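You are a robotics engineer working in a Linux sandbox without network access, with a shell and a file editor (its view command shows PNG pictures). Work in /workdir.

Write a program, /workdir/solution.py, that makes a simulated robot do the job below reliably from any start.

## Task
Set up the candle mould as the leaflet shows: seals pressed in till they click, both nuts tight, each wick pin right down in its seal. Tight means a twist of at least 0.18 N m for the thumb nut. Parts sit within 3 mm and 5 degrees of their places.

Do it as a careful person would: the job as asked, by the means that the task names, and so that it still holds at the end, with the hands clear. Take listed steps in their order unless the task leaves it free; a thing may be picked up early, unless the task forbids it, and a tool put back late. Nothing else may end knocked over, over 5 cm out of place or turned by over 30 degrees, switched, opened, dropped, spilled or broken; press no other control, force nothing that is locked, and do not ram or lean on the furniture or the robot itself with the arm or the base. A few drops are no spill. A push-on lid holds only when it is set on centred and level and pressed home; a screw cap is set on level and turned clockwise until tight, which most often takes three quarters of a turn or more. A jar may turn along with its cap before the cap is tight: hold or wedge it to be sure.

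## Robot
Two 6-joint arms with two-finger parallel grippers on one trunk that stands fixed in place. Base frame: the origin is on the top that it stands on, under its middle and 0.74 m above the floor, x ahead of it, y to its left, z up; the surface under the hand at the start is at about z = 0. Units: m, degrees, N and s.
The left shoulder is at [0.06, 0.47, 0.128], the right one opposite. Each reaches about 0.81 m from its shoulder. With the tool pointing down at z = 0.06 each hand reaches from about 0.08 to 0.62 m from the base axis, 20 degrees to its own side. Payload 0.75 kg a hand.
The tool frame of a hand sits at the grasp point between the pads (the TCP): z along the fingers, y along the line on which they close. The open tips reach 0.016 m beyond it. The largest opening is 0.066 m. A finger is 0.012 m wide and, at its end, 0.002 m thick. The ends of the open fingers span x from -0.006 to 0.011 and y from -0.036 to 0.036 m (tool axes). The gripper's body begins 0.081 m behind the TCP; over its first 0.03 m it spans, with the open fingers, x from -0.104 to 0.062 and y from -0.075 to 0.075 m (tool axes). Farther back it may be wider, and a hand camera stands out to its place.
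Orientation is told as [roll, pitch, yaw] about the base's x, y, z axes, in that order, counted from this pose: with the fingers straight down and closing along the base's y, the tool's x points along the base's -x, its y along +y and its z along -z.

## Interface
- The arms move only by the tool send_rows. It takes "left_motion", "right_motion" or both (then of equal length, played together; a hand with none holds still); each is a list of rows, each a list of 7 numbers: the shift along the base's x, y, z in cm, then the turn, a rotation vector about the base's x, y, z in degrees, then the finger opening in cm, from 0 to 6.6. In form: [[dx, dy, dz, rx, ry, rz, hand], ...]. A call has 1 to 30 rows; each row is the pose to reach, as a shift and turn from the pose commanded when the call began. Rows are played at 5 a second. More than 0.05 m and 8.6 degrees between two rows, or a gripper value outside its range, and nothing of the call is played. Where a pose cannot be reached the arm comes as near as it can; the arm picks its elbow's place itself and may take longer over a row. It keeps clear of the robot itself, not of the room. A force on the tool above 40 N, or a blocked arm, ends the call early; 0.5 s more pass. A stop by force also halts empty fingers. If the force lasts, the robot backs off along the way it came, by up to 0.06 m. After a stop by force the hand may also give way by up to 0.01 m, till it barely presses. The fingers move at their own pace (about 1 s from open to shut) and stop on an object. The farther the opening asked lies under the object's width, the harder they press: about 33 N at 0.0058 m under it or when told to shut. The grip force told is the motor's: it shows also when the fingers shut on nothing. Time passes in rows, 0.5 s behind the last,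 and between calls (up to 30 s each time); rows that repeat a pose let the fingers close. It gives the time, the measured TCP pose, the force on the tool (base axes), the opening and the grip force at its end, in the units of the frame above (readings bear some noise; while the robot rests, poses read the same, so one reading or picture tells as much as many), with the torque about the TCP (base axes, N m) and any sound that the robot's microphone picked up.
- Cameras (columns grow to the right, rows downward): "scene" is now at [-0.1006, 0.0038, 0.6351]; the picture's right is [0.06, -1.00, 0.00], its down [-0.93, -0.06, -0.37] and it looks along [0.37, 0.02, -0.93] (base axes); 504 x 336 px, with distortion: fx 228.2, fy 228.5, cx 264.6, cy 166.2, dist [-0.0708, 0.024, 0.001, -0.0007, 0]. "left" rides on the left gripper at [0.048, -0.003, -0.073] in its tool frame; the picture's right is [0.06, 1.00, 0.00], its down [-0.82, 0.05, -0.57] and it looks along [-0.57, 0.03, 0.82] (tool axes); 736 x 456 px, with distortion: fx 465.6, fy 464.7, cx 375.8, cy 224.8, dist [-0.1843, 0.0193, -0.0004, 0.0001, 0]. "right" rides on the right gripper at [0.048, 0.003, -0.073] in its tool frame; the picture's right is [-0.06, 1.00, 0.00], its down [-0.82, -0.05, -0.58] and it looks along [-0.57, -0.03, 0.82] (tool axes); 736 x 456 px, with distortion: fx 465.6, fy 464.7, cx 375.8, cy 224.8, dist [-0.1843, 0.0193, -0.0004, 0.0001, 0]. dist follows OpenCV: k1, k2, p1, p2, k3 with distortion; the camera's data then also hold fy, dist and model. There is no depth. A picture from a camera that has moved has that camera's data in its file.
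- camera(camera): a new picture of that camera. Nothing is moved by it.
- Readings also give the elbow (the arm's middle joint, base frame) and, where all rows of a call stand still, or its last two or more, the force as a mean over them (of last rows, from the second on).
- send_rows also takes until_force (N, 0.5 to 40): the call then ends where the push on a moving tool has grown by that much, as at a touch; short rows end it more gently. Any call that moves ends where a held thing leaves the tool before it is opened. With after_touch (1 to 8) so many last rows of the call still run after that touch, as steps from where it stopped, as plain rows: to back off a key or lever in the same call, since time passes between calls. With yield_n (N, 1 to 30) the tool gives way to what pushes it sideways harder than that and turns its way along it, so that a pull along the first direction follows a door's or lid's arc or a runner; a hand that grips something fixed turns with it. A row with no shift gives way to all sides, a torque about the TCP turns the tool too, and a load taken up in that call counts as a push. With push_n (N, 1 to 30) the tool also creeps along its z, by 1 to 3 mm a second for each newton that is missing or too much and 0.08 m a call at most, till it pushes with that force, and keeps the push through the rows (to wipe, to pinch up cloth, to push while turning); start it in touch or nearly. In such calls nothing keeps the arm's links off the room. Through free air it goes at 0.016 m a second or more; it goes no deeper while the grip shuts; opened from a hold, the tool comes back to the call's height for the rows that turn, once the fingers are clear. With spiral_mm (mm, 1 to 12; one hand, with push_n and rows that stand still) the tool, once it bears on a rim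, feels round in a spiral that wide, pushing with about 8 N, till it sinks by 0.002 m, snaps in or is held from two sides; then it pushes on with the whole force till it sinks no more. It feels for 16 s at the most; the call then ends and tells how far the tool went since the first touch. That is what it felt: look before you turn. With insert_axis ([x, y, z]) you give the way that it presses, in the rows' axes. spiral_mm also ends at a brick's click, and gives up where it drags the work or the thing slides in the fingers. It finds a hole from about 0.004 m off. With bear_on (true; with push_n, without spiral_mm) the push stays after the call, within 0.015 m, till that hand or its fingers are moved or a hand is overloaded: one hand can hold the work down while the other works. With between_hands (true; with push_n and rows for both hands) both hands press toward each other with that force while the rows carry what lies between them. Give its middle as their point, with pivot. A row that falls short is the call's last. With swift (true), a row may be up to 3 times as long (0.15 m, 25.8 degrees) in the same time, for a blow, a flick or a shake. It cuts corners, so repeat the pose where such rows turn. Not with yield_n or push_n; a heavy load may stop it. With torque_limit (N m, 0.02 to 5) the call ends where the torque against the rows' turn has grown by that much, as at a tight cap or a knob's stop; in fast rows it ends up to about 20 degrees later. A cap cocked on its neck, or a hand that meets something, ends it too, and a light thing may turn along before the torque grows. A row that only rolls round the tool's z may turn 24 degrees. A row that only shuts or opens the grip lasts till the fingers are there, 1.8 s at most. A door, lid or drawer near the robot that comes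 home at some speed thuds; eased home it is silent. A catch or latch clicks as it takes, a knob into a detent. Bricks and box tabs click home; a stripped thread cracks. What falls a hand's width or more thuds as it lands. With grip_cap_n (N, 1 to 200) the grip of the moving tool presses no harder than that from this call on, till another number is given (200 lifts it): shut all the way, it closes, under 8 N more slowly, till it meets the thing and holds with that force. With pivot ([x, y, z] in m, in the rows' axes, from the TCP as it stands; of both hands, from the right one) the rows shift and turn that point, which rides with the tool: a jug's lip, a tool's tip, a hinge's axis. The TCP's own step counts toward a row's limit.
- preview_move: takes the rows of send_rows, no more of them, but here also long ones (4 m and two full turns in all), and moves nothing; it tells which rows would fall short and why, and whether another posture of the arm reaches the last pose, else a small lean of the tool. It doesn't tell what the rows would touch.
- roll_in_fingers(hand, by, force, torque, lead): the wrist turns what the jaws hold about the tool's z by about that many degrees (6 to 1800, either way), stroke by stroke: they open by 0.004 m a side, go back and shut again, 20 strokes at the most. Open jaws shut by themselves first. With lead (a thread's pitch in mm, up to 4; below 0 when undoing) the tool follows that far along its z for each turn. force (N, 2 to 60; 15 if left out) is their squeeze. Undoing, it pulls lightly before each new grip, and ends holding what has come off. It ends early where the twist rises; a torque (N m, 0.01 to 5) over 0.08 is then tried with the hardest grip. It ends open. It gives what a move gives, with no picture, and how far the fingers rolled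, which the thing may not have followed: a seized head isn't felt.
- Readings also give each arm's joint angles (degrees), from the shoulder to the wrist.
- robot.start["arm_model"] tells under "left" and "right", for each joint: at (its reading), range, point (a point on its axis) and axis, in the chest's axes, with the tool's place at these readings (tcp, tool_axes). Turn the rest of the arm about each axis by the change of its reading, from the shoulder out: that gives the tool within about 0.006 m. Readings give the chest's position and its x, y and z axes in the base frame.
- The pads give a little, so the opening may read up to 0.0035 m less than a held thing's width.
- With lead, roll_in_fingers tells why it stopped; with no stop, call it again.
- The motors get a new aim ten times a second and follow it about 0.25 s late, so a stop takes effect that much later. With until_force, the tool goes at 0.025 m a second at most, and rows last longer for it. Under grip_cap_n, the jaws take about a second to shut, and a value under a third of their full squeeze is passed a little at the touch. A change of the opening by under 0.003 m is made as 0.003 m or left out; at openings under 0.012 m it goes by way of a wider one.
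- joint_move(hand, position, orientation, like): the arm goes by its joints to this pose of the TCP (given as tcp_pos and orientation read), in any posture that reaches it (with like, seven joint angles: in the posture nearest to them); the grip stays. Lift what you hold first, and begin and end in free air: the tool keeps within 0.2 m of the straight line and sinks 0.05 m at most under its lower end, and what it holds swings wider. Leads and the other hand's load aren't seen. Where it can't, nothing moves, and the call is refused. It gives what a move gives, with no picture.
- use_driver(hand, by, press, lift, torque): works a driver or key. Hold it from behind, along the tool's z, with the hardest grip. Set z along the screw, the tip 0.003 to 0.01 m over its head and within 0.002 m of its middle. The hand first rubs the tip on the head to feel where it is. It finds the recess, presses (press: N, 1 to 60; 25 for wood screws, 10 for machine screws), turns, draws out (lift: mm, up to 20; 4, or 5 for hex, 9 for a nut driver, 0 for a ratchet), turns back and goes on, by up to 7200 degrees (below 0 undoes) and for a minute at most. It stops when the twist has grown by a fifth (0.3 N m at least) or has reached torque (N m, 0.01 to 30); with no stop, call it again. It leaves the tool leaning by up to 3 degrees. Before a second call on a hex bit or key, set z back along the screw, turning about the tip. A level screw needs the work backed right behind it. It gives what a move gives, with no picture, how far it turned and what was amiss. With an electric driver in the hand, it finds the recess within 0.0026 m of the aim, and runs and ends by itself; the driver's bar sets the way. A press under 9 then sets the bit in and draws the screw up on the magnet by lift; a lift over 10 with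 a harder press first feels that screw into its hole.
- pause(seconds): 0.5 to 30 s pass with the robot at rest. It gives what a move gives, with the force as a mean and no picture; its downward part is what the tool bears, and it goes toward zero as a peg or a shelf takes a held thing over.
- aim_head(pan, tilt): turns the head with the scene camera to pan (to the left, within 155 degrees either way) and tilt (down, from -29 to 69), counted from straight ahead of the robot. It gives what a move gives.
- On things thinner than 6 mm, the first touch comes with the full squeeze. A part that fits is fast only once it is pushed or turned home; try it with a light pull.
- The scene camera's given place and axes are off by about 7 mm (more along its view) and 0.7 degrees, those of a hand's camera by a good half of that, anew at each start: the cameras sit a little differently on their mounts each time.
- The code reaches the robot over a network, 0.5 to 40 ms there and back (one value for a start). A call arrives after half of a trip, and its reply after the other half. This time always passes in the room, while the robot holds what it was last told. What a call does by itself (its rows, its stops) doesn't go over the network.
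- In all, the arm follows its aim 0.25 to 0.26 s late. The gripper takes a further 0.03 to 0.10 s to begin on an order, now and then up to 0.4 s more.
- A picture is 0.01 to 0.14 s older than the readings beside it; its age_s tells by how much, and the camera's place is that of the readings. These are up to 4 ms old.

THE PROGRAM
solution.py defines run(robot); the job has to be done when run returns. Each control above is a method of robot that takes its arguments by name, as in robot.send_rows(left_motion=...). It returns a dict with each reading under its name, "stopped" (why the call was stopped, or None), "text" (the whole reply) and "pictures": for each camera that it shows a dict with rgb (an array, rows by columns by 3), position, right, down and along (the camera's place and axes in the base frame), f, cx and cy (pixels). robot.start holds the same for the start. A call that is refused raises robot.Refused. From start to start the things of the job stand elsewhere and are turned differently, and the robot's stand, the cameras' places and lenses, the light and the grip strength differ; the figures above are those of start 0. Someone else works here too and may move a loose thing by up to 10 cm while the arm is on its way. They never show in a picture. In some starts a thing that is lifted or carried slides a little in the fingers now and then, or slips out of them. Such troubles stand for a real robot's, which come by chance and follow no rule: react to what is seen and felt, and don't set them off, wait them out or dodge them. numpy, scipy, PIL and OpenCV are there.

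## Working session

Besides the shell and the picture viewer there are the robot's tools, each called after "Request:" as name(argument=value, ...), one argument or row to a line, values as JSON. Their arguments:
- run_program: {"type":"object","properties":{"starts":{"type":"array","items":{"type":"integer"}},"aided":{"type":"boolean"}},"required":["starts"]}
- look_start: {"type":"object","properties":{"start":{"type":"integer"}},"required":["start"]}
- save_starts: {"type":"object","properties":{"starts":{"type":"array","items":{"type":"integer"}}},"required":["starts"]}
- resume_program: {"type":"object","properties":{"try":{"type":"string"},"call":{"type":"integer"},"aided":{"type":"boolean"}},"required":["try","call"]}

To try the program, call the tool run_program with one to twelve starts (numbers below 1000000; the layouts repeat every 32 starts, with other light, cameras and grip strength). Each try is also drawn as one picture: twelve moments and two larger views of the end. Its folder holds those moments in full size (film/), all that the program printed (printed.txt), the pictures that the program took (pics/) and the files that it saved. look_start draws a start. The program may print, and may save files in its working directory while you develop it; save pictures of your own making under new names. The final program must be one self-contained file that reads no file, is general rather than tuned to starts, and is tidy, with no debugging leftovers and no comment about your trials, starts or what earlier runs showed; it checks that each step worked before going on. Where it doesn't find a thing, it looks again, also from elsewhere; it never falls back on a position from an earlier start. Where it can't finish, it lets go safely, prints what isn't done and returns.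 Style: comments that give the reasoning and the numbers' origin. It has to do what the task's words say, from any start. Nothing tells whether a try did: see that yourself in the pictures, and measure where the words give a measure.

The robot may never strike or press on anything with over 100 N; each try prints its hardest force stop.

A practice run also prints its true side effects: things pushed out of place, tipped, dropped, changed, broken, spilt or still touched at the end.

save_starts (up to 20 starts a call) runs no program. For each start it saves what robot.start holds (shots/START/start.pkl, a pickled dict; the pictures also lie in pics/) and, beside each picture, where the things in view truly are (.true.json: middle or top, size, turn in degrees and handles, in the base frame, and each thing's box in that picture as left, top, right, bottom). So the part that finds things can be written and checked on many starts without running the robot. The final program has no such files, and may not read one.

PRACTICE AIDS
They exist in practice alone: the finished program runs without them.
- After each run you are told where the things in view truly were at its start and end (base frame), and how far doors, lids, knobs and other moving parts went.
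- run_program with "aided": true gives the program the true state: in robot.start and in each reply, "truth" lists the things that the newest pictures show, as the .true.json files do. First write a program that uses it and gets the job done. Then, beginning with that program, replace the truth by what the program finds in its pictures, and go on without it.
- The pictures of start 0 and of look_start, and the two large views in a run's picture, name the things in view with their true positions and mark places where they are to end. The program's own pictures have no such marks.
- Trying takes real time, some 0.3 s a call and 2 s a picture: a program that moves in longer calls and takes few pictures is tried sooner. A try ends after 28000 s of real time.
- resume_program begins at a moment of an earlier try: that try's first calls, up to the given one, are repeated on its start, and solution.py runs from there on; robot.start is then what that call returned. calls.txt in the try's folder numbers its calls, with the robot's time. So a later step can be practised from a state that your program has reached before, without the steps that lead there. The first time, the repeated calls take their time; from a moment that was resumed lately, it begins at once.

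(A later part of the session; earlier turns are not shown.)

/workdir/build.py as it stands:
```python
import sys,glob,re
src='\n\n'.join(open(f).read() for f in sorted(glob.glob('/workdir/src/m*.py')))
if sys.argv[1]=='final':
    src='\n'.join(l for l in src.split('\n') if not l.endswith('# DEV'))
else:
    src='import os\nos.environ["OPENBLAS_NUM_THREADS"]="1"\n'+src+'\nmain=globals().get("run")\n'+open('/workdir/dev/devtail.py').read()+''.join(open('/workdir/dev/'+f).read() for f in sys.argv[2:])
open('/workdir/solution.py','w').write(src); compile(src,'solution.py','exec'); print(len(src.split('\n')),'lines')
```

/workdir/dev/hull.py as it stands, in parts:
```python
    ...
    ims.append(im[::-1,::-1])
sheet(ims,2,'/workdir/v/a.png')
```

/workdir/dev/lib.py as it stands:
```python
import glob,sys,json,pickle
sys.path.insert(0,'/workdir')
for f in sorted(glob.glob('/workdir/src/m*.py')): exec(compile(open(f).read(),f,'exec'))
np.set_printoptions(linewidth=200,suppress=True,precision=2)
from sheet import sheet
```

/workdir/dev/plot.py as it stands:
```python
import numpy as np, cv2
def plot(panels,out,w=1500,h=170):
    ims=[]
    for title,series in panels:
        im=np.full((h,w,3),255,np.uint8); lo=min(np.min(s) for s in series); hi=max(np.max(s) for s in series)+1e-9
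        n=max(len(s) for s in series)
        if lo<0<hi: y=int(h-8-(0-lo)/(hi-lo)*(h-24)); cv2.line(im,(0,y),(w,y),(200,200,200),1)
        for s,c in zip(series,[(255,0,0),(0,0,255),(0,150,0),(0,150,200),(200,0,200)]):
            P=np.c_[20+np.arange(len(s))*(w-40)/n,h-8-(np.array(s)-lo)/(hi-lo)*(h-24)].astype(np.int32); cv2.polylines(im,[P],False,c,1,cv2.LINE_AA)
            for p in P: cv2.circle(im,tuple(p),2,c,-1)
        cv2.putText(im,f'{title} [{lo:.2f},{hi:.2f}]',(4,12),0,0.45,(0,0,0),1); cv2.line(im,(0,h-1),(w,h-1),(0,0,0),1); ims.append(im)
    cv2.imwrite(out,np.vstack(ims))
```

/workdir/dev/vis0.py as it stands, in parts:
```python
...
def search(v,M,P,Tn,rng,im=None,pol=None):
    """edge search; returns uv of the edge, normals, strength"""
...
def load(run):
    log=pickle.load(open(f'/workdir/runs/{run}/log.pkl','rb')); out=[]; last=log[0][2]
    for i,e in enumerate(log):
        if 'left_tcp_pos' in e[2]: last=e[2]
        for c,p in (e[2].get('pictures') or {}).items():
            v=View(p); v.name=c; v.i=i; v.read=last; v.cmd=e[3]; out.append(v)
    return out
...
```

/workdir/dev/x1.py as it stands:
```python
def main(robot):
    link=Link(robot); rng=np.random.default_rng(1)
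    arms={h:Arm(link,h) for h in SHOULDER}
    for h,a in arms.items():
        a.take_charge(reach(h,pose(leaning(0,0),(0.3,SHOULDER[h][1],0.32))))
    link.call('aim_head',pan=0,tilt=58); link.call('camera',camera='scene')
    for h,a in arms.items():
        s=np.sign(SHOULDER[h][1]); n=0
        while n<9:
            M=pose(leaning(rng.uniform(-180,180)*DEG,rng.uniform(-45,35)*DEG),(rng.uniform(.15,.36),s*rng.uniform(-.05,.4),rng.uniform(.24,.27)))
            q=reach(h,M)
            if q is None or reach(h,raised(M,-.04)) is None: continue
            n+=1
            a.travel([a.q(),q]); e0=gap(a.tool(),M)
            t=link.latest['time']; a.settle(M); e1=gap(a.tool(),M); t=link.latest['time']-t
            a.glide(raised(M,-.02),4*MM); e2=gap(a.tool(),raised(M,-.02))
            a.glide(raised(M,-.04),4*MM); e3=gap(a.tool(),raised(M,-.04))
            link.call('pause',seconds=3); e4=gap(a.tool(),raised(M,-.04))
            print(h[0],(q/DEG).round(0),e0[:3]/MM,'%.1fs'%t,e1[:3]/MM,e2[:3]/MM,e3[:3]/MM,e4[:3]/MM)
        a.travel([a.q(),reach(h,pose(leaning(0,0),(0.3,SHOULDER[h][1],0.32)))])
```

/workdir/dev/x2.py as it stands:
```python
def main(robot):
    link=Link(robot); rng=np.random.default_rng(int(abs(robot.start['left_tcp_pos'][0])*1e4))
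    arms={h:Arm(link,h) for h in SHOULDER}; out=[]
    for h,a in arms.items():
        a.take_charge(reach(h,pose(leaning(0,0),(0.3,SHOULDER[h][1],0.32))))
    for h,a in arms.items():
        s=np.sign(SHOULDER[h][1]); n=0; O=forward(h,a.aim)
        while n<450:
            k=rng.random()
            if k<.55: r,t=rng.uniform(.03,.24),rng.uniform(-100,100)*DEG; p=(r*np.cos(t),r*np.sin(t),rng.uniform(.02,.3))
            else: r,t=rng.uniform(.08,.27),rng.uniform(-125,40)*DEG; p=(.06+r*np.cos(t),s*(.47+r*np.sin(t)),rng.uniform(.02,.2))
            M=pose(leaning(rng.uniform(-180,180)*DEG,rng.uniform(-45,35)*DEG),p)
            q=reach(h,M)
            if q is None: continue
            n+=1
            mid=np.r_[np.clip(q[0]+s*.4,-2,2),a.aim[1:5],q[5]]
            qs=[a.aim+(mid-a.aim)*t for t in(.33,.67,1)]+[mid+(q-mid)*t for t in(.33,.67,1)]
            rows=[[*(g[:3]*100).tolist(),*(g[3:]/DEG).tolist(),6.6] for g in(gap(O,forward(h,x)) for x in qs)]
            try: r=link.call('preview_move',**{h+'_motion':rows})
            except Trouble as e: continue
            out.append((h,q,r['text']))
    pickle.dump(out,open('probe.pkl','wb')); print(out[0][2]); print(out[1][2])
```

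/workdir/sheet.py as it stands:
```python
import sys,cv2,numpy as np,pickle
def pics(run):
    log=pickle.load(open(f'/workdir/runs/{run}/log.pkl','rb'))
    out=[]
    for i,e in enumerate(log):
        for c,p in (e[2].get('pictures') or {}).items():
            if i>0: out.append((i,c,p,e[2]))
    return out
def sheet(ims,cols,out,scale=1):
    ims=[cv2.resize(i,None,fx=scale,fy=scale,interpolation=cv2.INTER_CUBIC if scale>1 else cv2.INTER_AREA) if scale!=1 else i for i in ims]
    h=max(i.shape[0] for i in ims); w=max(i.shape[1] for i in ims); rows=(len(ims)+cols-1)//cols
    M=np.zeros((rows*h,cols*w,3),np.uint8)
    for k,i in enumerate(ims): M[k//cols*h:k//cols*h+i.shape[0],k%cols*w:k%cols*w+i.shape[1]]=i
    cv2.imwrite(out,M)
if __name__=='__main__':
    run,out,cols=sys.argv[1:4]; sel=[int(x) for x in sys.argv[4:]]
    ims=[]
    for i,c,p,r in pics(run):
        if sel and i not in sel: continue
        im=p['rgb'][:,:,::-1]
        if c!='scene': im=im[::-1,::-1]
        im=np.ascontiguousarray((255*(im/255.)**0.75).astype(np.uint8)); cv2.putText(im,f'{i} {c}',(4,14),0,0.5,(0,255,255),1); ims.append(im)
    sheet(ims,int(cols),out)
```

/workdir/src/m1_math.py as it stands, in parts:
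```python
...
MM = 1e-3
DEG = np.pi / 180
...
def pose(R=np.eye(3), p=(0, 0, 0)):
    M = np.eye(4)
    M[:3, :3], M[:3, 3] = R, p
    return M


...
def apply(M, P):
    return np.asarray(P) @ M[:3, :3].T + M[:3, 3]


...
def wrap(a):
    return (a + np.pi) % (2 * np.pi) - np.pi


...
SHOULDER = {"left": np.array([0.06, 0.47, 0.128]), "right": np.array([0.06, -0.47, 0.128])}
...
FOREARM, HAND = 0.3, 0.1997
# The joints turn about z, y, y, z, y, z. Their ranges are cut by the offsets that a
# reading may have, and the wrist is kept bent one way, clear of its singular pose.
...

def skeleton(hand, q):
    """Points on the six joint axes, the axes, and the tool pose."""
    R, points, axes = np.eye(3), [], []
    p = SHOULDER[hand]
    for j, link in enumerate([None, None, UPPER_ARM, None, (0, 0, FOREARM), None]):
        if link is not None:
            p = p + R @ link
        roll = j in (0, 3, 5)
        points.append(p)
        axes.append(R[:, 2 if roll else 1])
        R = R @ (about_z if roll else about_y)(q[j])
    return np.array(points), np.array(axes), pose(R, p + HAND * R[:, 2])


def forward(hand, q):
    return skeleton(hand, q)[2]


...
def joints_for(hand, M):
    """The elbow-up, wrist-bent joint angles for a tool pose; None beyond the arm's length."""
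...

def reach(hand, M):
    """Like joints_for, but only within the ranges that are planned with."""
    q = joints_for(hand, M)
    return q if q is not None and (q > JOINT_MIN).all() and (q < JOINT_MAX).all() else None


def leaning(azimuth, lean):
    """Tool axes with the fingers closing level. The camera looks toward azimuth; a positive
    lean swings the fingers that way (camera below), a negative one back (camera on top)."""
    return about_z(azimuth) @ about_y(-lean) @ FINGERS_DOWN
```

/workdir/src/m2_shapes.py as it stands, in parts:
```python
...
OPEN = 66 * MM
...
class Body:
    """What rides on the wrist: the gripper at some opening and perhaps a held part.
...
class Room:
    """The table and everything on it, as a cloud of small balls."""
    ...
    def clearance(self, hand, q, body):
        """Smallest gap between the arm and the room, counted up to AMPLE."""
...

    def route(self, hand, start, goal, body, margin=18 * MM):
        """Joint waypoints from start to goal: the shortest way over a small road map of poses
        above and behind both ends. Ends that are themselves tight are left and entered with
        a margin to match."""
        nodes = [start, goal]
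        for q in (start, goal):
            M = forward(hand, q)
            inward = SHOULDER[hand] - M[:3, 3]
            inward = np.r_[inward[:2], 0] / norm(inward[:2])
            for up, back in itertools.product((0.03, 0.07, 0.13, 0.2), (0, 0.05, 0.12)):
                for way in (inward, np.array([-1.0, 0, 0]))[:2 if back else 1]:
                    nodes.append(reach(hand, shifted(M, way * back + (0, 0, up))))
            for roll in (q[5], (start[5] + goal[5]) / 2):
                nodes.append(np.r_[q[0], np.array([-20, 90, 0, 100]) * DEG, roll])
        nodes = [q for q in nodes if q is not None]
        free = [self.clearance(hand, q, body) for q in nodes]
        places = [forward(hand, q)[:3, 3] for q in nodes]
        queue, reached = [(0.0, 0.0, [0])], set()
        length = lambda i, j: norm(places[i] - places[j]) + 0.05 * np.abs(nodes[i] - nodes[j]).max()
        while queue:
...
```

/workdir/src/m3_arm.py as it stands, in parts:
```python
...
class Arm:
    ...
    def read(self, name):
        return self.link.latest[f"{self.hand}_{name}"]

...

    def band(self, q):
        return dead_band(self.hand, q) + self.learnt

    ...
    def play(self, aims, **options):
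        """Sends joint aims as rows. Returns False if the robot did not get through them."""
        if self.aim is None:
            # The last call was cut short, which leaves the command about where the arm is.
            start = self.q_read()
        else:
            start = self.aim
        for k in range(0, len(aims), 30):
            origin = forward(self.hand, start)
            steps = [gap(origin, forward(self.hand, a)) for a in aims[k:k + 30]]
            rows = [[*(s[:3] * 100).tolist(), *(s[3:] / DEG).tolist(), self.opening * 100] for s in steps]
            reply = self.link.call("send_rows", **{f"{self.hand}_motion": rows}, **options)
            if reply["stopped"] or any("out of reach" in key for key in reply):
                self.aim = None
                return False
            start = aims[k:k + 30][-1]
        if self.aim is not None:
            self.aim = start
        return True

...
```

```bash
cd /workdir/dev; cat > probe.py <<'E'
from lib import *
import re,collections
D=pickle.load(open('/workdir/runs/010_start3/probe.pkl','rb'))
print(collections.Counter(re.sub(r'[\d.]+','#',re.sub(r'row [\d, ]+\(','(',t))[5:140] for h,q,t in D).most_common(8))
room=Room([]); body=Body(OPEN); S=[]
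park={h:reach(h,pose(leaning(0,0),(0.3,SHOULDER[h][1],0.32))) for h in SHOULDER}
for h,q,t in D:
    m=re.search(r'short: row ([\d, ]+)\(',t); rows=[int(x) for x in re.findall(r'\d+',m.group(1))] if m else []
    s=np.sign(SHOULDER[h][1]); a=park[h]; mid=np.r_[np.clip(q[0]+s*.4,-2,2),a[1:5],q[5]]
    qs=[a+(mid-a)*t for t in(.33,.67,1)]+[mid+(q-mid)*t for t in(.33,.67,1)]
    for k,x in enumerate(qs,1):
        if k in rows:
            if 'body' in t: S.append((h,x,1))
            break
        S.append((h,x,0))
pickle.dump(S,open('probe.pkl','wb'))
c=np.array([room.clearance(h,q,body) if forward(h,q)[2,3]>.05 else np.nan for h,q,b in S]); b=np.array([s[2] for s in S]); print(len(S),b.sum())
for lo in range(-60,41,10): m=(c>=lo*MM-1e-6)&(c<(lo+10)*MM-1e-6); print(lo,m.sum(),b[m].sum())
im=np.full((1000,1500,3),255,np.uint8)
for (h,q,bad),cc in zip(S,c):
    p=forward(h,q)[:3,3]; w=p-0.12*forward(h,q)[:3,2]
    if bad and cc>0.015: print(h,(q/DEG).round(),p,w,cc)
E
python3 probe.py | head -50
```

```text
[(' row is in reach', 309), (" hand would fall short: (row #: the arm would meet the robot's body; short by # m and # degrees; no clear posture reaches the last pose", 253), ("hand would fall short: (row #: the arm would meet the robot's body; short by # m and # degrees; no clear posture reaches the last pose ", 233), ('hand would fall short: (row #: joint # at its end (# is at the shoulder); short by # m and # degrees; no clear posture reaches the last', 33), (' hand would fall short: (row #: joint # at its end (# is at the shoulder); short by # m and # degrees; no clear posture reaches the las', 29), ('hand would fall short: (row #: joint # at its end (# is at the shoulder); short by # m and # degrees; another posture of the arm reache', 18), (' hand would fall short: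 (row #: joint # at its end (# is at the shoulder); short by # m and # degrees; another posture of the arm reach', 13), ("hand would fall short: (row #: the arm would meet the robot's body; short by # m and # degrees; another posture of the arm reaches the ", 6)]
4294 498
-60 0 0
-50 1 1
-40 3 3
-30 9 9
-20 11 10
-10 11 10
0 23 15
10 30 14
20 36 24
30 73 29
40 4034 359
left [-80.   9.  83. -14.  75.  52.] [0.09 0.02 0.21] [0.11 0.05 0.33] 0.022562876343727112
left [ 67. -20.  93.   0. 107. 143.] [0.15 0.69 0.32] [0.15 0.69 0.44] 0.04
left [-80. -28. 131.  -1.  78. -76.] [0.09 0.27 0.16] [0.09 0.27 0.28] 0.04
left [-93. -20.  93.   0. 107. 136.] [0.05 0.23 0.32] [0.05 0.23 0.44] 0.04
left [-84.  31.  43.  18. 108.  84.] [ 0.17 -0.01  0.24] [ 0.13 -0.02  0.36] 0.0165318101644516
left [-84.  -1.  83.   6. 102.  54.] [0.11 0.14 0.27] [0.1  0.13 0.39] 0.04
left [-115.  -20.   93.    0.  107.   35.] [-0.04  0.25  0.32] [-0.04  0.25  0.44] 0.04
left [-78. -10.  98. -10.  61.  20.] [0.11 0.07 0.28] [0.12 0.13 0.38] 0.03597395122051239
left [-85.   1.  90.   2. 107.   5.] [0.09 0.17 0.24] [0.09 0.13 0.35] 0.04
left [-78. -20.  93.   0. 107.  62.] [0.11 0.24 0.32] [0.11 0.24 0.44] 0.04
left [-115.  -20.   93.    0.  107. -116.] [-0.04  0.25  0.32] [-0.04  0.25  0.44] 0.04
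left [-115.  -20.   93.    0.  107.   34.] [-0.04  0.25  0.32] [-0.04  0.25  0.44] 0.04
left [-82.   3.  79.  12.  99.  84.] [0.15 0.11 0.27] [0.13 0.11 0.39] 0.04
left [-78.  16.  78.  22. 103.  53.] [0.21 0.11 0.2 ] [0.17 0.07 0.31] 0.04
left [-79. -20.  93.   0. 107. -23.] [0.1  0.23 0.32] [0.1  0.23 0.44] 0.04
left [-86. -20.  93.   0. 107. -92.] [0.07 0.23 0.32] [0.07 0.23 0.44] 0.04
left [-77.  26.  79.   2.  75.  93.] [0.17 0.01 0.1 ] [0.17 0.01 0.22] 0.04
left [-83. -13. 101.  -2.  92. -67.] [0.09 0.18 0.24] [0.09 0.18 0.36] 0.04
left [-91. -20.  93.   0. 107. 143.] [0.06 0.23 0.32] [0.06 0.23 0.44] 0.04
left [ -84.  -25.  138.   -1.   67. -100.] [0.08 0.27 0.11] [0.08 0.27 0.23] 0.04
left [ -94.  -20.   93.    0.  107. -127.] [0.04 0.23 0.32] [0.04 0.23 0.44] 0.04
left [-79. -21. 106.   1.  84.  -4.] [0.12 0.19 0.26] [0.11 0.21 0.38] 0.04
left [ -85.   11.   65.   -8.   98. -127.] [0.07 0.04 0.29] [0.09 0.06 0.41] 0.019408755004405975
left [-79. -41. 144.   4.  71. -34.] [0.1  0.32 0.13] [0.09 0.33 0.25] 0.04
left [ -81.    7.  101.  -13.   64. -119.] [0.08 0.06 0.13] [0.1  0.08 0.25] 0.026221178472042084
left [-115.  -20.   93.    0.  107.   17.] [-0.04  0.25  0.32] [-0.04  0.25  0.44] 0.04
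left [-80. -20.  93.   0. 107.  93.] [0.1  0.23 0.32] [0.1  0.23 0.44] 0.04
left [-107.  -20.   93.    0.  107.   18.] [-0.01  0.24  0.32] [-0.01  0.24  0.44] 0.04
left [-83.  18.  66.   1.  76.  -3.] [ 0.12 -0.04  0.23] [ 0.12 -0.    0.35] 0.03451073169708252
left [-80.  -7.  95.   8.  80. -36.] [0.15 0.12 0.25] [0.13 0.14 0.36] 0.04
left [-82.  -6. 103. -18.  93. -61.] [0.04 0.17 0.21] [0.08 0.16 0.32] 0.04
left [-82.  -5.  87.  -3. 110. -13.] [0.09 0.18 0.28] [0.1  0.16 0.39] 0.04
left [-80.  -9. 130. -34.  62. 104.] [0.01 0.18 0.11] [0.07 0.2  0.21] 0.04
left [-78.  46.  38.  -2.  92.  25.] [ 0.17 -0.09  0.13] [ 0.18 -0.08  0.25] 0.04
left [-88. -20.  93.   0. 107. 146.] [0.07 0.23 0.32] [0.07 0.23 0.44] 0.04
left [-81. -20.  93.   0. 107. -36.] [0.1  0.23 0.32] [0.1  0.23 0.44] 0.04
left [-80.  -3.  94.  -8.  78.  35.] [0.1  0.09 0.23] [0.11 0.12 0.35] 0.027631908655166626Traceback (most recent call last):
  File "/workdir/dev/probe.py", line 22, in <module>
    if bad and cc>0.015: print(h,(q/DEG).round(),p,w,cc)
                         ~~~~~^^^^^^^^^^^^^^^^^^^^^^^^^^
BrokenPipeError: [Errno 32] Broken pipe
```

```bash
cd /workdir/dev; cat > probe2.py <<'E'
from lib import *
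import re,collections
S=pickle.load(open('probe.pkl','rb')); room=Room([]); body=Body(OPEN)
im=np.full((700,1500,3),255,np.uint8)
for h,q,bad in S:
    s=np.sign(SHOULDER[h][1]); c=room.clearance(h,q,body)
    x=int(600+q[0]*s/DEG*4.5); y=int(300-q[1]/DEG*4)
    if c>.035: cv2.circle(im,(x,y),3,((0,0,255) if s>0 else (255,0,255)) if bad else (0,160,0),-1)
for a in range(-130,100,10): cv2.putText(im,str(a),(int(600+a*4.5)-8,690),0,.4,(0,0,0)); im[::6,int(600+a*4.5)]=0
for a in range(-70,70,10): cv2.putText(im,str(a),(0,300-a*4),0,.4,(0,0,0))
cv2.imwrite('/workdir/v/a.png',im[:,:1100])
D=pickle.load(open('/workdir/runs/010_start3/probe.pkl','rb'))
print([(h,(q/DEG).round().tolist(),t[18:60]) for h,q,t in D if 'at its end' in t][:8])
E
python3 probe2.py
```

```text
[('left', [-99.0, -15.0, 108.0, -8.0, 93.0, 128.0], 'll short: row 3, 4, 5, 6 (row 3: joint 6 a'), ('left', [-63.0, -27.0, 125.0, -5.0, 94.0, 160.0], 'll short: row 3, 4, 5, 6 (row 3: joint 6 a'), ('left', [-87.0, 38.0, 68.0, -4.0, 77.0, 122.0], 'll short: row 3, 4, 5, 6 (row 3: joint 6 a'), ('left', [-87.0, -18.0, 111.0, -2.0, 89.0, 125.0], 'll short: row 3, 4, 5, 6 (row 3: joint 6 a'), ('left', [-76.0, 36.0, 72.0, 13.0, 67.0, 108.0], 'll short: row 6 (row 6: joint 6 at its end'), ('left', [-84.0, 2.0, 100.0, 34.0, 58.0, 114.0], 'll short: row 4, 5, 6 (row 4: joint 6 at i'), ('left', [23.0, -18.0, 119.0, 9.0, 93.0, -149.0], 'll short: row 3, 4, 5 (row 3: joint 6 at i'), ('left', [-45.0, -43.0, 150.0, 9.0, 63.0, 139.0], 'll short: row 6 (row 6: joint 6 at its end')]
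```

View /workdir/v/a.png

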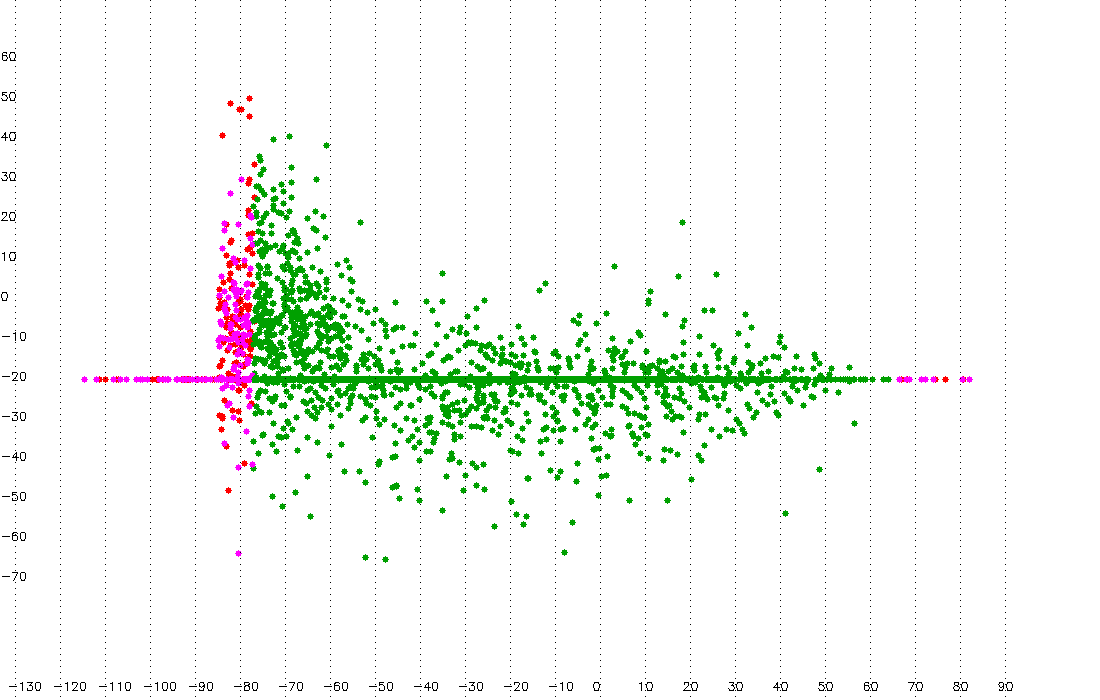

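```bash
cd /workdir/dev; cat > probe3.py <<'E'
from lib import *
S=pickle.load(open('probe.pkl','rb')); room=Room([]); body=Body(OPEN)
sg=lambda h:np.sign(SHOULDER[h][1])
w=np.array([q[0]*sg(h)/DEG for h,q,b in S]); b=np.array([s[2] for s in S]); c=np.array([room.clearance(h,q,body) for h,q,_ in S])
print('ok range',w[b==0].min(),w[b==0].max(), np.sort(w[(b==1)&(c>.035)&(w<0)])[-3:])
m=(w>-76.5)&(w<60)
for lo in range(-60,41,10): k=m&(c>=lo*MM-1e-6)&(c<(lo+10)*MM-1e-6); print(lo,k.sum(),b[k].sum())
for (h,q,bad),cc,mm in zip(S,c,m):
    if bad and mm and cc>0: print(h,(q/DEG).round(),forward(h,q)[:3,3],round(cc*1000))
TR={}
for s in range(32):
    th=[]
    for cam in('scene','left','right'):
        for t in json.load(open(f'/workdir/shots/{s}/pics/000_{cam}.true.json'))['things']:
            if not any(t['name']==u['name'] and t['centre']==u['centre'] for u in th): th.append(t)
    TR[s]=th; o=[]
    for t in th:
        if any(k in t['name'] for k in('seal','tube','pan ','pouring','bridge','thumb')):
            x,y=t['centre'][:2]
            d=max((x-.06)*np.cos(14*DEG)+(-.47+y*k)*np.sin(14*DEG) for k in(1,-1) if np.hypot(x-.06,y*k-.47)<.65)
            if d<.0: o.append((t['name'],x,y,t['yaw'],round(d*1000)))
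    if o: print(s,o)
pickle.dump(TR,open('truth.pkl','wb'))
E
python3 probe3.py
```

```text
ok range -77.27889410813061 64.16305228755233 [-76.89 -76.82 -76.77]
-60 0 0
-50 1 1
-40 3 3
-30 10 10
-20 12 11
-10 9 8
0 28 9
10 32 2
20 24 0
30 45 1
40 3635 0
left [-48. -39. 152. -13.  67. -87.] [0.12 0.34 0.09] 10
left [   3.  -37.  152.   -2.   63. -128.] [0.2  0.47 0.07] 3
left [-27. -65. 151. -25.  98. -82.] [0.05 0.38 0.15] 31
left [-33. -11. 143. -16.  77. -22.] [0.14 0.35 0.06] 9
left [ -7. -26. 148. -12.  70. -40.] [0.19 0.42 0.07] 13
left [-41. -32. 149. -17.  82. -37.] [0.09 0.36 0.1 ] 1
left [-53. -60. 158.  22.  79.  94.] [0.16 0.45 0.1 ] 0
right [-30. -25. 156.  21.  50.  82.] [ 0.22 -0.5   0.04] 1
right [ -3. -17. 142.   8.  85.  13.] [ 0.18 -0.45  0.09] 6
right [ 41. -34. 153. -17.  68. -61.] [ 0.19 -0.43  0.07] 4
right [ 38. -61. 154.  18.  86.  91.] [ 0.07 -0.38  0.12] 2
right [  1. -14. 146. -26.  77. -32.] [ 0.18 -0.55  0.07] 18
0 [('pouring pan', 0.03, -0.262, -29.0, -79), ('small seal', 0.06, 0.167, 89.0, -73), ('medium seal', -0.003, 0.341, -164.0, -92)]
1 [('pouring pan', 0.094, -0.236, 21.0, -24)]
3 [('pouring pan', 0.093, -0.201, -63.0, -33)]
4 [('medium seal', 0.064, 0.255, 152.0, -48)]
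5 [('large mould tube', 0.09, 0.273, -67.0, -19), ('pouring pan', 0.161, 0.027, 95.0, -9)]
8 [('pouring pan', 0.084, -0.168, -133.0, -50)]
9 [('pouring pan', 0.13, -0.04, 106.0, -36)]
10 [('pouring pan', 0.1, -0.214, 111.0, -23), ('large seal', 0.108, -0.026, -67.0, -61)]
11 [('small seal', 0.123, 0.124, -140.0, -23)]
13 [('small mould tube', 0.152, 0.054, -121.0, -11), ('large mould tube', 0.114, 0.238, -69.0, -4), ('pouring pan', 0.111, -0.202, 120.0, -15)]
14 [('large mould tube', 0.102, 0.169, -142.0, -32)]
15 [('medium mould tube', 0.118, 0.048, 136.0, -46), ('pouring pan', 0.131, -0.137, -66.0, -12)]
16 [('small mould tube', 0.1, -0.064, -41.0, -59), ('large mould tube', 0.056, 0.105, 174.0, -92), ('pouring pan', 0.069, -0.254, 59.0, -44)]
17 [('medium mould tube', 0.164, -0.002, -71.0, -12), ('pouring pan', 0.094, -0.226, 42.0, -26), ('medium seal', 0.079, 0.312, -151.0, -20)]
18 [('large mould tube', 0.067, 0.202, -98.0, -58), ('pouring pan', 0.07, -0.142, -168.0, -70), ('large seal', 0.126, 0.042, 77.0, -40)]
19 [('medium mould tube', 0.124, -0.023, -32.0, -46), ('medium seal', 0.06, 0.229, 31.0, -58), ('large seal', 0.128, 0.157, 96.0, -10)]
21 [('small mould tube', 0.161, -0.004, -28.0, -15)]
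24 [('large seal', 0.101, 0.106, 48.0, -48)]
25 [('pouring pan', 0.128, 0.047, -104.0, -36)]
26 [('large seal', 0.128, 0.087, 171.0, -27)]
28 [('pouring pan', 0.117, -0.1, -103.0, -34)]
29 [('pouring pan', 0.107, -0.246, -75.0, -9)]
30 [('pouring pan', 0.113, -0.246, -8.0, -3)]
```

```bash
cd /workdir/src
python3 - <<'E'
s=open('m1_math.py').read()
a=s.index('# The joints turn about z, y'); b=s.index('def skeleton')
s=s[:a]+'''# The joints turn about z, y, y, z, y, z. These are the left arm's ranges as planned with; the
# right arm's mirror them. preview_move refuses the waist beyond 77 degrees inward and 64
# outward. The elbow is kept from straightening and the wrist bent one way, off their
# singular poses.
JOINT_RANGE = np.array([(-75.5, 62), (-62, 66), (33, 157), (-125, 125), (16, 120), (-167, 167)]) * DEG


'''+s[b:]
a=s.index('def reach('); b=s.index('def leaning')
s=s[:a]+'''def leeway(hand, q):
    """How far each joint is from the nearer end of its range."""
    q = q if hand == "left" else q * (-1, 1, 1, -1, 1, -1)
    return np.minimum(q - JOINT_RANGE[:, 0], JOINT_RANGE[:, 1] - q)


'''+s[b:]
open('m1_math.py','w').write(s)
s=open('m2_shapes.py').read()
s=s.replace('def route(self, hand, start, goal, body','def route(self, arm, start, goal, body').replace('        nodes = [start, goal]\n','        hand, nodes = arm.hand, [start, goal]\n').replace('nodes.append(reach(hand, ','nodes.append(arm.reach(')
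open('m2_shapes.py','w').write(s)
s=open('m3_arm.py').read()
s=s.replace('''    def band(self, q):''','''    def reach(self, M):
        """Joint angles for a tool pose, or None if they are out of range."""
        q = joints_for(self.hand, M)
        return q if q is not None and leeway(self.hand, q - self.offset).min() > 0 else None

    def band(self, q):''')
s=s.replace('''        for k in range(0, len(aims), 30):
''','''        # Twenty rows turn less than half a circle, so their rotation vectors do not wrap.
        for k in range(0, len(aims), 20):
''').replace('k:k + 30','k:k + 20')
open('m3_arm.py','w').write(s)
E
cd ..; sed -i 's/reach(h,/a.reach(/g' dev/x1.py; python3 build.py dev x1.py
```

```text
629 lines
```

Request:
run_program(
  starts=[3,40],
)

```text
start 3: the program ran to its end; ended at 293 s after 159 calls; force stops 0; side effects: none; picture: runs/011_start3/film.png
truly, at the start (base frame, m): small mould tube middle [0.186, -0.037, 0.038], turned 42.0 degrees; medium mould tube middle [0.362, 0.322, 0.038], turned -71.0 degrees; large mould tube middle [0.504, 0.338, 0.038], turned -180.0 degrees; pouring pan middle [0.093, -0.201, 0.011], turned -63.0 degrees; wick bridge middle [0.332, -0.279, 0.008], turned -75.0 degrees; wick pin middle [0.436, 0.284, 0.072], turned -90.0 degrees; wick pin middle [0.436, 0.24, 0.072], turned -90.0 degrees; wick pin middle [0.436, 0.194, 0.072], turned -90.0 degrees; small seal middle [0.366, 0.173, 0.014], turned -88.0 degrees; medium seal middle [0.278, 0.397, 0.014], turned 4.0 degrees; large seal middle [0.257, 0.154, 0.014], turned 137.0 degrees; thumb nut middle [0.432, -0.175, 0.008], turned 72.0 degrees; thumb nut middle [0.407, -0.365, 0.008], turned -162.0 degrees; mould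 base middle [0.305, -0.03, 0.076], turned -90.0 degrees; mould leaflet middle [0.604, 0.032, 0.133], turned -89.0 degrees
truly, at the end (base frame, m): small mould tube middle [0.186, -0.037, 0.038], turned 42.0 degrees; medium mould tube middle [0.362, 0.322, 0.038], turned -71.0 degrees; large mould tube middle [0.504, 0.338, 0.038], turned -180.0 degrees; pouring pan middle [0.093, -0.201, 0.011], turned -63.0 degrees; wick bridge middle [0.332, -0.279, 0.008], turned -75.0 degrees; wick pin middle [0.436, 0.284, 0.072], turned -90.0 degrees; wick pin middle [0.436, 0.24, 0.072], turned -90.0 degrees; wick pin middle [0.436, 0.194, 0.072], turned -90.0 degrees; small seal middle [0.366, 0.173, 0.014], turned -88.0 degrees; medium seal middle [0.278, 0.397, 0.014], turned 4.0 degrees; large seal middle [0.257, 0.154, 0.014], turned 137.0 degrees; thumb nut middle [0.432, -0.175, 0.008], turned 72.0 degrees; thumb nut middle [0.407, -0.365, 0.008], turned -162.0 degrees; grooved post middle [0.255, -0.561, 0.055], turned 90.0 degrees; grooved post middle [0.255, -0.607, 0.055], turned 90.0 degrees; amber pane middle [0.385, -0.56, 0.044], turned 0.0 degrees
 -40.] [ 0.23 -2.18  1.23] 2.7s [ 0.13 -0.18  0.13] [-1.17 -1.58  0.23] [ 0.33  1.02 -0.77] [ 0.43  0.72 -0.17]
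l [ -45.  -25.  111.   -1.   93. -136.] [ 0.74 -0.21 -3.  ] 1.9s [-0.16 -0.21 -0.6 ] [ 0.64 -0.11 -2.4 ] [0.84 0.69 0.1 ] [0.94 0.49 0.6 ]
l [ -1. -31. 114. -23.  96. -94.] [-0.31 -0.47 -1.75] 3.6s [-0.01 -0.07 -0.15] [-0.51 -1.17 -0.25] [ 0.19  0.23 -0.45] [ 0.49  0.23 -0.05]
l [ -71.   25.   46.   -1.  107. -153.] [-1.15  1.59  3.3 ] 7.4s [0.25 0.39 4.2 ] [-0.25  1.39  5.5 ] [-0.35 -0.51  2.7 ] [-0.35 -0.81  2.3 ]
l [-25.   2.  88. -20. 119. -36.] [-1.67  1.41 -2.11] 2.7s [-0.07  0.11  0.19] [ 0.13 -0.49 -0.01] [ 0.53 -0.29 -0.21] [ 0.83 -0.39  0.39]
l [-71. -18. 116.  33.  53. 125.] [ 1.4  -2.   -0.63] 3.7s [-0.2   0.   -0.83] [ 0.8   1.1  -0.33] [-0.2  -0.1  -0.53] [-0.2  -0.5   0.27]
l [ -70.   32.   39.   23.  119. -112.] [-0.08  1.54  1.2 ] 4.6s [0.12 0.24 0.4 ] [0.32 1.44 1.6 ] [-0.28  0.44  1.3 ] [-0.08  0.24  1.  ]
l [ -64.  -23.  111.   14.  103. -128.] [ 3.74 -4.74 -5.16] 2.8s [-0.16 -0.34  1.14] [0.84 0.26 1.34] [-0.76  0.26  1.44] [-0.66  0.06  1.94]
l [-14.  -2.  90. -17. 108. 133.] [-2.23 -1.86  3.16] 5.6s [ 0.07 -0.46  0.76] [-1.43 -0.86  0.66] [-0.33 -0.16 -1.34] [-0.33 -0.06 -0.84]
r [ 13. -20. 114.  45.  84.  90.] [0.4  1.04 1.57] 0.9s [-0.2   0.14 -0.43] [ 0.6  -0.66  0.67] [ 0.1   1.64 -0.53] [0.3  1.64 0.17]
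r [ 15. -20. 107.  28.  91.  95.] [ 3.36  1.23 -2.89] 0.9s [-0.04 -0.47 -0.39] [-0.54  0.83  0.21] [-0.74 -0.47  0.21] [-0.44 -0.47  0.51]
r [  26.   -2.   85.    3.  105. -162.] [-1.19  0.43  0.27] 0.9s [0.01 0.23 0.07] [ 0.71 -0.97 -0.63] [-0.69  0.63 -0.93] [-0.49  0.93 -0.83]
r [  63.   13.   71.   15.  111. -136.] [ 3.25 -0.22  0.4 ] 7.3s [ 0.55 -0.62 -0.9 ] [-0.05  0.08  1.4 ] [ 0.25 -0.02  0.  ] [-0.05  0.18  1.1 ]
r [ 42.  16.  70.  35. 105.  76.] [ 0.16 -1.29  4.66] 7.4s [-1.04  0.61  1.86] [-1.34  0.31 -0.24] [-0.34  0.51  1.56] [0.16 0.51 1.46]
r [ 42.   8.  74.  -3. 108. -14.] [ 1.54 -1.96  0.81] 1.9s [-0.26  0.14 -0.89] [ 1.34  0.44 -1.29] [-0.06 -0.16 -0.19] [ 0.14 -0.06  0.41]
r [ 27. -40. 120.   2. 100.  84.] [ 3.22  1.64 -3.6 ] 3.7s [0.12 0.14 0.6 ] [ 0.42  0.34 -2.6 ] [-1.18  0.54 -1.4 ] [-1.08  0.54 -0.9 ]
r [ 19. -39. 126.  38.  82. 105.] [-1.06 -0.21 -1.16] 1.8s [ 0.24 -0.21 -0.36] [0.14 0.99 0.04] [-0.46  0.89 -0.66] [-0.26  0.89 -0.16]
r [ 61.   1.  87. -11.  73.  31.] [-0.34  0.05  3.25] 7.3s [-0.74  0.25  0.45] [-1.54  0.35  1.05] [-1.04  1.15 -1.05] [-0.84  1.25 -0.55]
real 245 cpu 2 calls 160

start 40: the program ran to its end; ended at 270 s after 132 calls; force stops 0; side effects: none; picture: runs/011_start40/film.png
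truly, at the start (base frame, m): small mould tube middle [0.478, -0.013, 0.038], turned -168.0 degrees; medium mould tube middle [0.275, 0.401, 0.038], turned 38.0 degrees; large mould tube middle [0.54, 0.3, 0.038], turned -135.0 degrees; pouring pan middle [0.084, -0.168, 0.011], turned -133.0 degrees; wick bridge middle [0.24, -0.321, 0.008], turned -90.0 degrees; wick pin middle [0.436, 0.284, 0.072], turned -90.0 degrees; wick pin middle [0.436, 0.24, 0.072], turned -90.0 degrees; wick pin middle [0.436, 0.194, 0.072], turned -90.0 degrees; small seal middle [0.27, 0.255, 0.014], turned 31.0 degrees; medium seal middle [0.342, 0.202, 0.014], turned 54.0 degrees; large seal middle [0.409, 0.095, 0.014], turned 46.0 degrees; thumb nut middle [0.422, -0.11, 0.008], turned -93.0 degrees; thumb nut middle [0.363, -0.215, 0.008], turned 51.0 degrees; mould base middle [0.305, -0.03, 0.076], turned -90.0 degrees; mould leaflet middle [0.628, -0.087, 0.133], turned -89.0 degrees
truly, at the end (base frame, m): small mould tube middle [0.478, -0.013, 0.038], turned -168.0 degrees; medium mould tube middle [0.275, 0.401, 0.038], turned 38.0 degrees; large mould tube middle [0.54, 0.3, 0.038], turned -135.0 degrees; pouring pan middle [0.084, -0.168, 0.011], turned -133.0 degrees; wick bridge middle [0.24, -0.321, 0.008], turned -90.0 degrees; wick pin middle [0.436, 0.284, 0.072], turned -90.0 degrees; wick pin middle [0.436, 0.24, 0.072], turned -90.0 degrees; wick pin middle [0.436, 0.194, 0.072], turned -90.0 degrees; small seal middle [0.27, 0.255, 0.014], turned 31.0 degrees; medium seal middle [0.342, 0.202, 0.014], turned 54.0 degrees; large seal middle [0.409, 0.095, 0.014], turned 46.0 degrees; thumb nut middle [0.422, -0.11, 0.008], turned -93.0 degrees; thumb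 nut middle [0.363, -0.215, 0.008], turned 51.0 degrees; grooved post middle [0.255, -0.561, 0.055], turned 90.0 degrees; amber pane middle [0.385, -0.56, 0.044], turned 0.0 degrees; grooved post middle [0.255, -0.607, 0.055], turned 90.0 degrees
 -40.] [ 3.13 -0.08 -0.37] 1.9s [-0.47  0.12  0.63] [-0.77  0.02  0.73] [-0.57 -0.18  0.93] [-0.17 -0.18  1.83]
l [ -45.  -25.  111.   -1.   93. -136.] [ 1.04 -2.01 -5.3 ] 2.9s [ 0.24 -0.31  1.1 ] [ 0.74 -0.01 -2.5 ] [-0.06 -0.11  0.4 ] [ 0.14 -0.11  1.1 ]
l [ -1. -31. 114. -23.  96. -94.] [ 1.29 -0.37 -2.05] 3.8s [-0.21 -0.37 -0.35] [ 0.69 -0.17 -0.95] [ 0.19  1.73 -0.65] [ 0.39  1.73 -0.15]
l [ -71.   25.   46.   -1.  107. -153.] [0.75 0.09 0.5 ] 3.8s [ 0.25 -0.01  0.6 ] [-0.55  2.79 10.6 ] [-0.05  0.69  6.  ] [0.15 0.39 5.6 ]
l [-25.   2.  88. -20. 119. -36.] [-0.27  0.81  0.09] 0.9s [-0.37 -0.29  1.19] [-0.27  0.41  0.09] [-0.47 -0.89  0.39] [-0.37 -1.09  0.89]
l [-71. -18. 116.  33.  53. 125.] [ 0.4  -0.3  -2.33] 3.8s [ 0.3  -0.2  -0.03] [ 0.    0.1  -0.23] [-0.2  -0.9  -0.13] [ 0.2  -0.9   0.77]
l [ -70.   32.   39.   23.  119. -112.] [-0.28  0.24  4.  ] 7.6s [ 0.12 -1.36 -0.8 ] [-0.28  2.34  5.6 ] [0.12 2.24 2.9 ] [0.42 1.64 2.8 ]
l [ -64.  -23.  111.   14.  103. -128.] [ 1.64 -1.04 -2.86] 3.8s [-0.16 -0.14  0.14] [1.44 0.06 0.84] [ 0.24 -0.24 -1.06] [-0.16 -0.74 -0.36]
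l [-14.  -2.  90. -17. 108. 133.] [-0.03 -0.06  0.66] 0.0s [-0.03 -0.06  0.66] [-0.53  0.04  0.26] [-0.63 -1.26  0.56] [-0.33 -1.56  1.46]
r [ 13. -20. 114.  45.  84.  90.] [0.6  1.24 1.17] 1.9s [-0.1   0.04  0.27] [ 0.9  -0.16  0.07] [-2.2   1.34  1.77] [-2.3   1.34  2.27]
r [ 15. -20. 107.  28.  91.  95.] [ 1.26  1.73 -4.09] 0.9s [ 0.06 -0.17 -0.29] [ 0.66 -0.07 -2.79] [-0.14 -0.17 -0.79] [-0.24  0.03 -0.09]
r [  26.   -2.   85.    3.  105. -162.] [ 0.51 -0.77  0.27] 1.0s [-0.09  0.03  0.17] [-0.89 -0.27  1.27] [-0.29  0.13 -0.13] [ 0.01  0.33 -0.13]
r [  63.   13.   71.   15.  111. -136.] [2.35 0.98 0.  ] 0.9s [ 0.25 -0.42  0.1 ] [-0.85  0.28  1.7 ] [-0.95 -0.22 -0.2 ] [-0.75 -0.02 -0.2 ]
r [ 42.  16.  70.  35. 105.  76.] [-0.34 -0.69  0.26] 0.9s [-0.14  0.01  0.86] [-0.94  0.41  3.36] [-0.94 -0.19  0.46] [-0.74 -0.09  0.36]
r [ 42.   8.  74.  -3. 108. -14.] [ 0.54 -0.86  0.01] 1.9s [ 0.24  0.14 -0.29] [-0.66 -0.36  0.01] [ 0.24 -0.16  0.31] [ 0.54 -0.06  0.21]
r [ 27. -40. 120.   2. 100.  84.] [ 2.82  0.24 -2.6 ] 4.8s [ 0.02 -0.16 -0.2 ] [ 1.42  0.14 -2.2 ] [-0.18 -0.46  0.2 ] [ 0.02 -0.36  0.7 ]
r [ 19. -39. 126.  38.  82. 105.] [-1.06  0.29  0.44] 1.9s [0.14 0.29 0.64] [ 0.34  0.29 -1.46] [0.04 0.99 0.94] [0.14 1.09 1.44]
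r [ 61.   1.  87. -11.  73.  31.] [0.96 1.15 3.25] 0.9s [ 0.26 -0.05  1.05] [1.76 0.85 3.15] [-1.44  1.65  1.15] [-1.34  2.05  2.05]
real 230 cpu 2 calls 133
```

```bash
cd /workdir/dev; cat > lagfit.py <<'E'
from lib import *
from plot import plot
def moments(h,q):
    P,A,M=skeleton(h,q); pts=[(1,.79,(P[1]+2*P[2])/3),(2,.32,P[2]+.35*(P[4]-P[2])),(3,.41,P[2]+.83*(P[4]-P[2])),(4,.115,apply(M,(0,0,-.15))),(5,.6,apply(M,(-.008,0,-.095)))]
    return np.array([sum(A[j]@np.cross(c-P[j],[0,0,-9.81*m]) for k,m,c in pts if k>=j) for j in range(6)])
R=[]
for run in sys.argv[1:]:
    for n in pickle.load(open(f'/workdir/runs/{run}/notes.pkl','rb')):
        if n[1]=='follow' and n[-1]:
            _,_,h,before,path,heading,q,lag,learnt,_=n
            R.append((moments(h,q),heading,(q-before)/DEG,lag/DEG,len(path),q/DEG))
G,H,D,L,N,Q=[np.array(x) for x in zip(*R)]
im=np.full((900,1500,3),255,np.uint8)
for j in range(6):
    ox,oy=j%3*500,j//3*450; lo,hi=G[:,j].min()-1e-3,G[:,j].max()+1e-3
    for y in np.arange(-2.5,1.1,.5): c=int(oy+130-y*110); im[c,ox:ox+490:5]=0; cv2.putText(im,str(y),(ox,c),0,.35,(0,0,0))
    cv2.putText(im,'j%d %.2f..%.2f'%(j,lo,hi),(ox+200,oy+15),0,.5,(0,0,0))
    for g,hd,d,l,n in zip(G[:,j],H[:,j],D[:,j],L[:,j],N):
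        col=(170,170,170) if abs(d)<.08 else (0,0,255) if d>0 else (255,0,0)
        cv2.circle(im,(int(ox+30+(g-lo)/(hi-lo)*450),int(oy+130-l*110)),4 if abs(d)>6 else 2,col,1 if abs(d)>6 else -1)
    for s in(-1,1):
        m=(D[:,j]*s>.08)&(abs(D[:,j])<6); c=np.linalg.lstsq(np.c_[np.ones(m.sum()),G[m,j]],L[m,j],rcond=None)[0]; print(j,s,m.sum(),c.round(3).tolist(),'sd %.2f'%np.std(L[m,j]-c[0]-c[1]*G[m,j]),'mean %.2f'%L[m,j].mean())
cv2.imwrite('/workdir/v/a.png',im)
E
python3 lagfit.py 011_start3 011_start40
```

```text
0 -1 51 [-0.101, 0.0] sd 0.15 mean -0.10
0 1 53 [0.112, 0.0] sd 0.20 mean 0.11
1 -1 45 [-0.282, -0.214] sd 0.21 mean -1.17
1 1 75 [0.103, -0.072] sd 0.23 mean -0.10
2 -1 49 [1.477, -0.663] sd 0.29 mean -0.74
2 1 102 [0.069, -0.051] sd 0.22 mean -0.10
3 -1 56 [-0.128, -0.647] sd 0.13 mean -0.07
3 1 62 [0.071, -0.644] sd 0.17 mean 0.16
4 -1 114 [-0.186, -0.173] sd 0.21 mean -0.18
4 1 42 [0.085, -0.311] sd 0.19 mean 0.10
5 -1 73 [-0.123, -124.028] sd 0.25 mean -0.13
5 1 66 [0.072, -237.472] sd 0.20 mean 0.07
```

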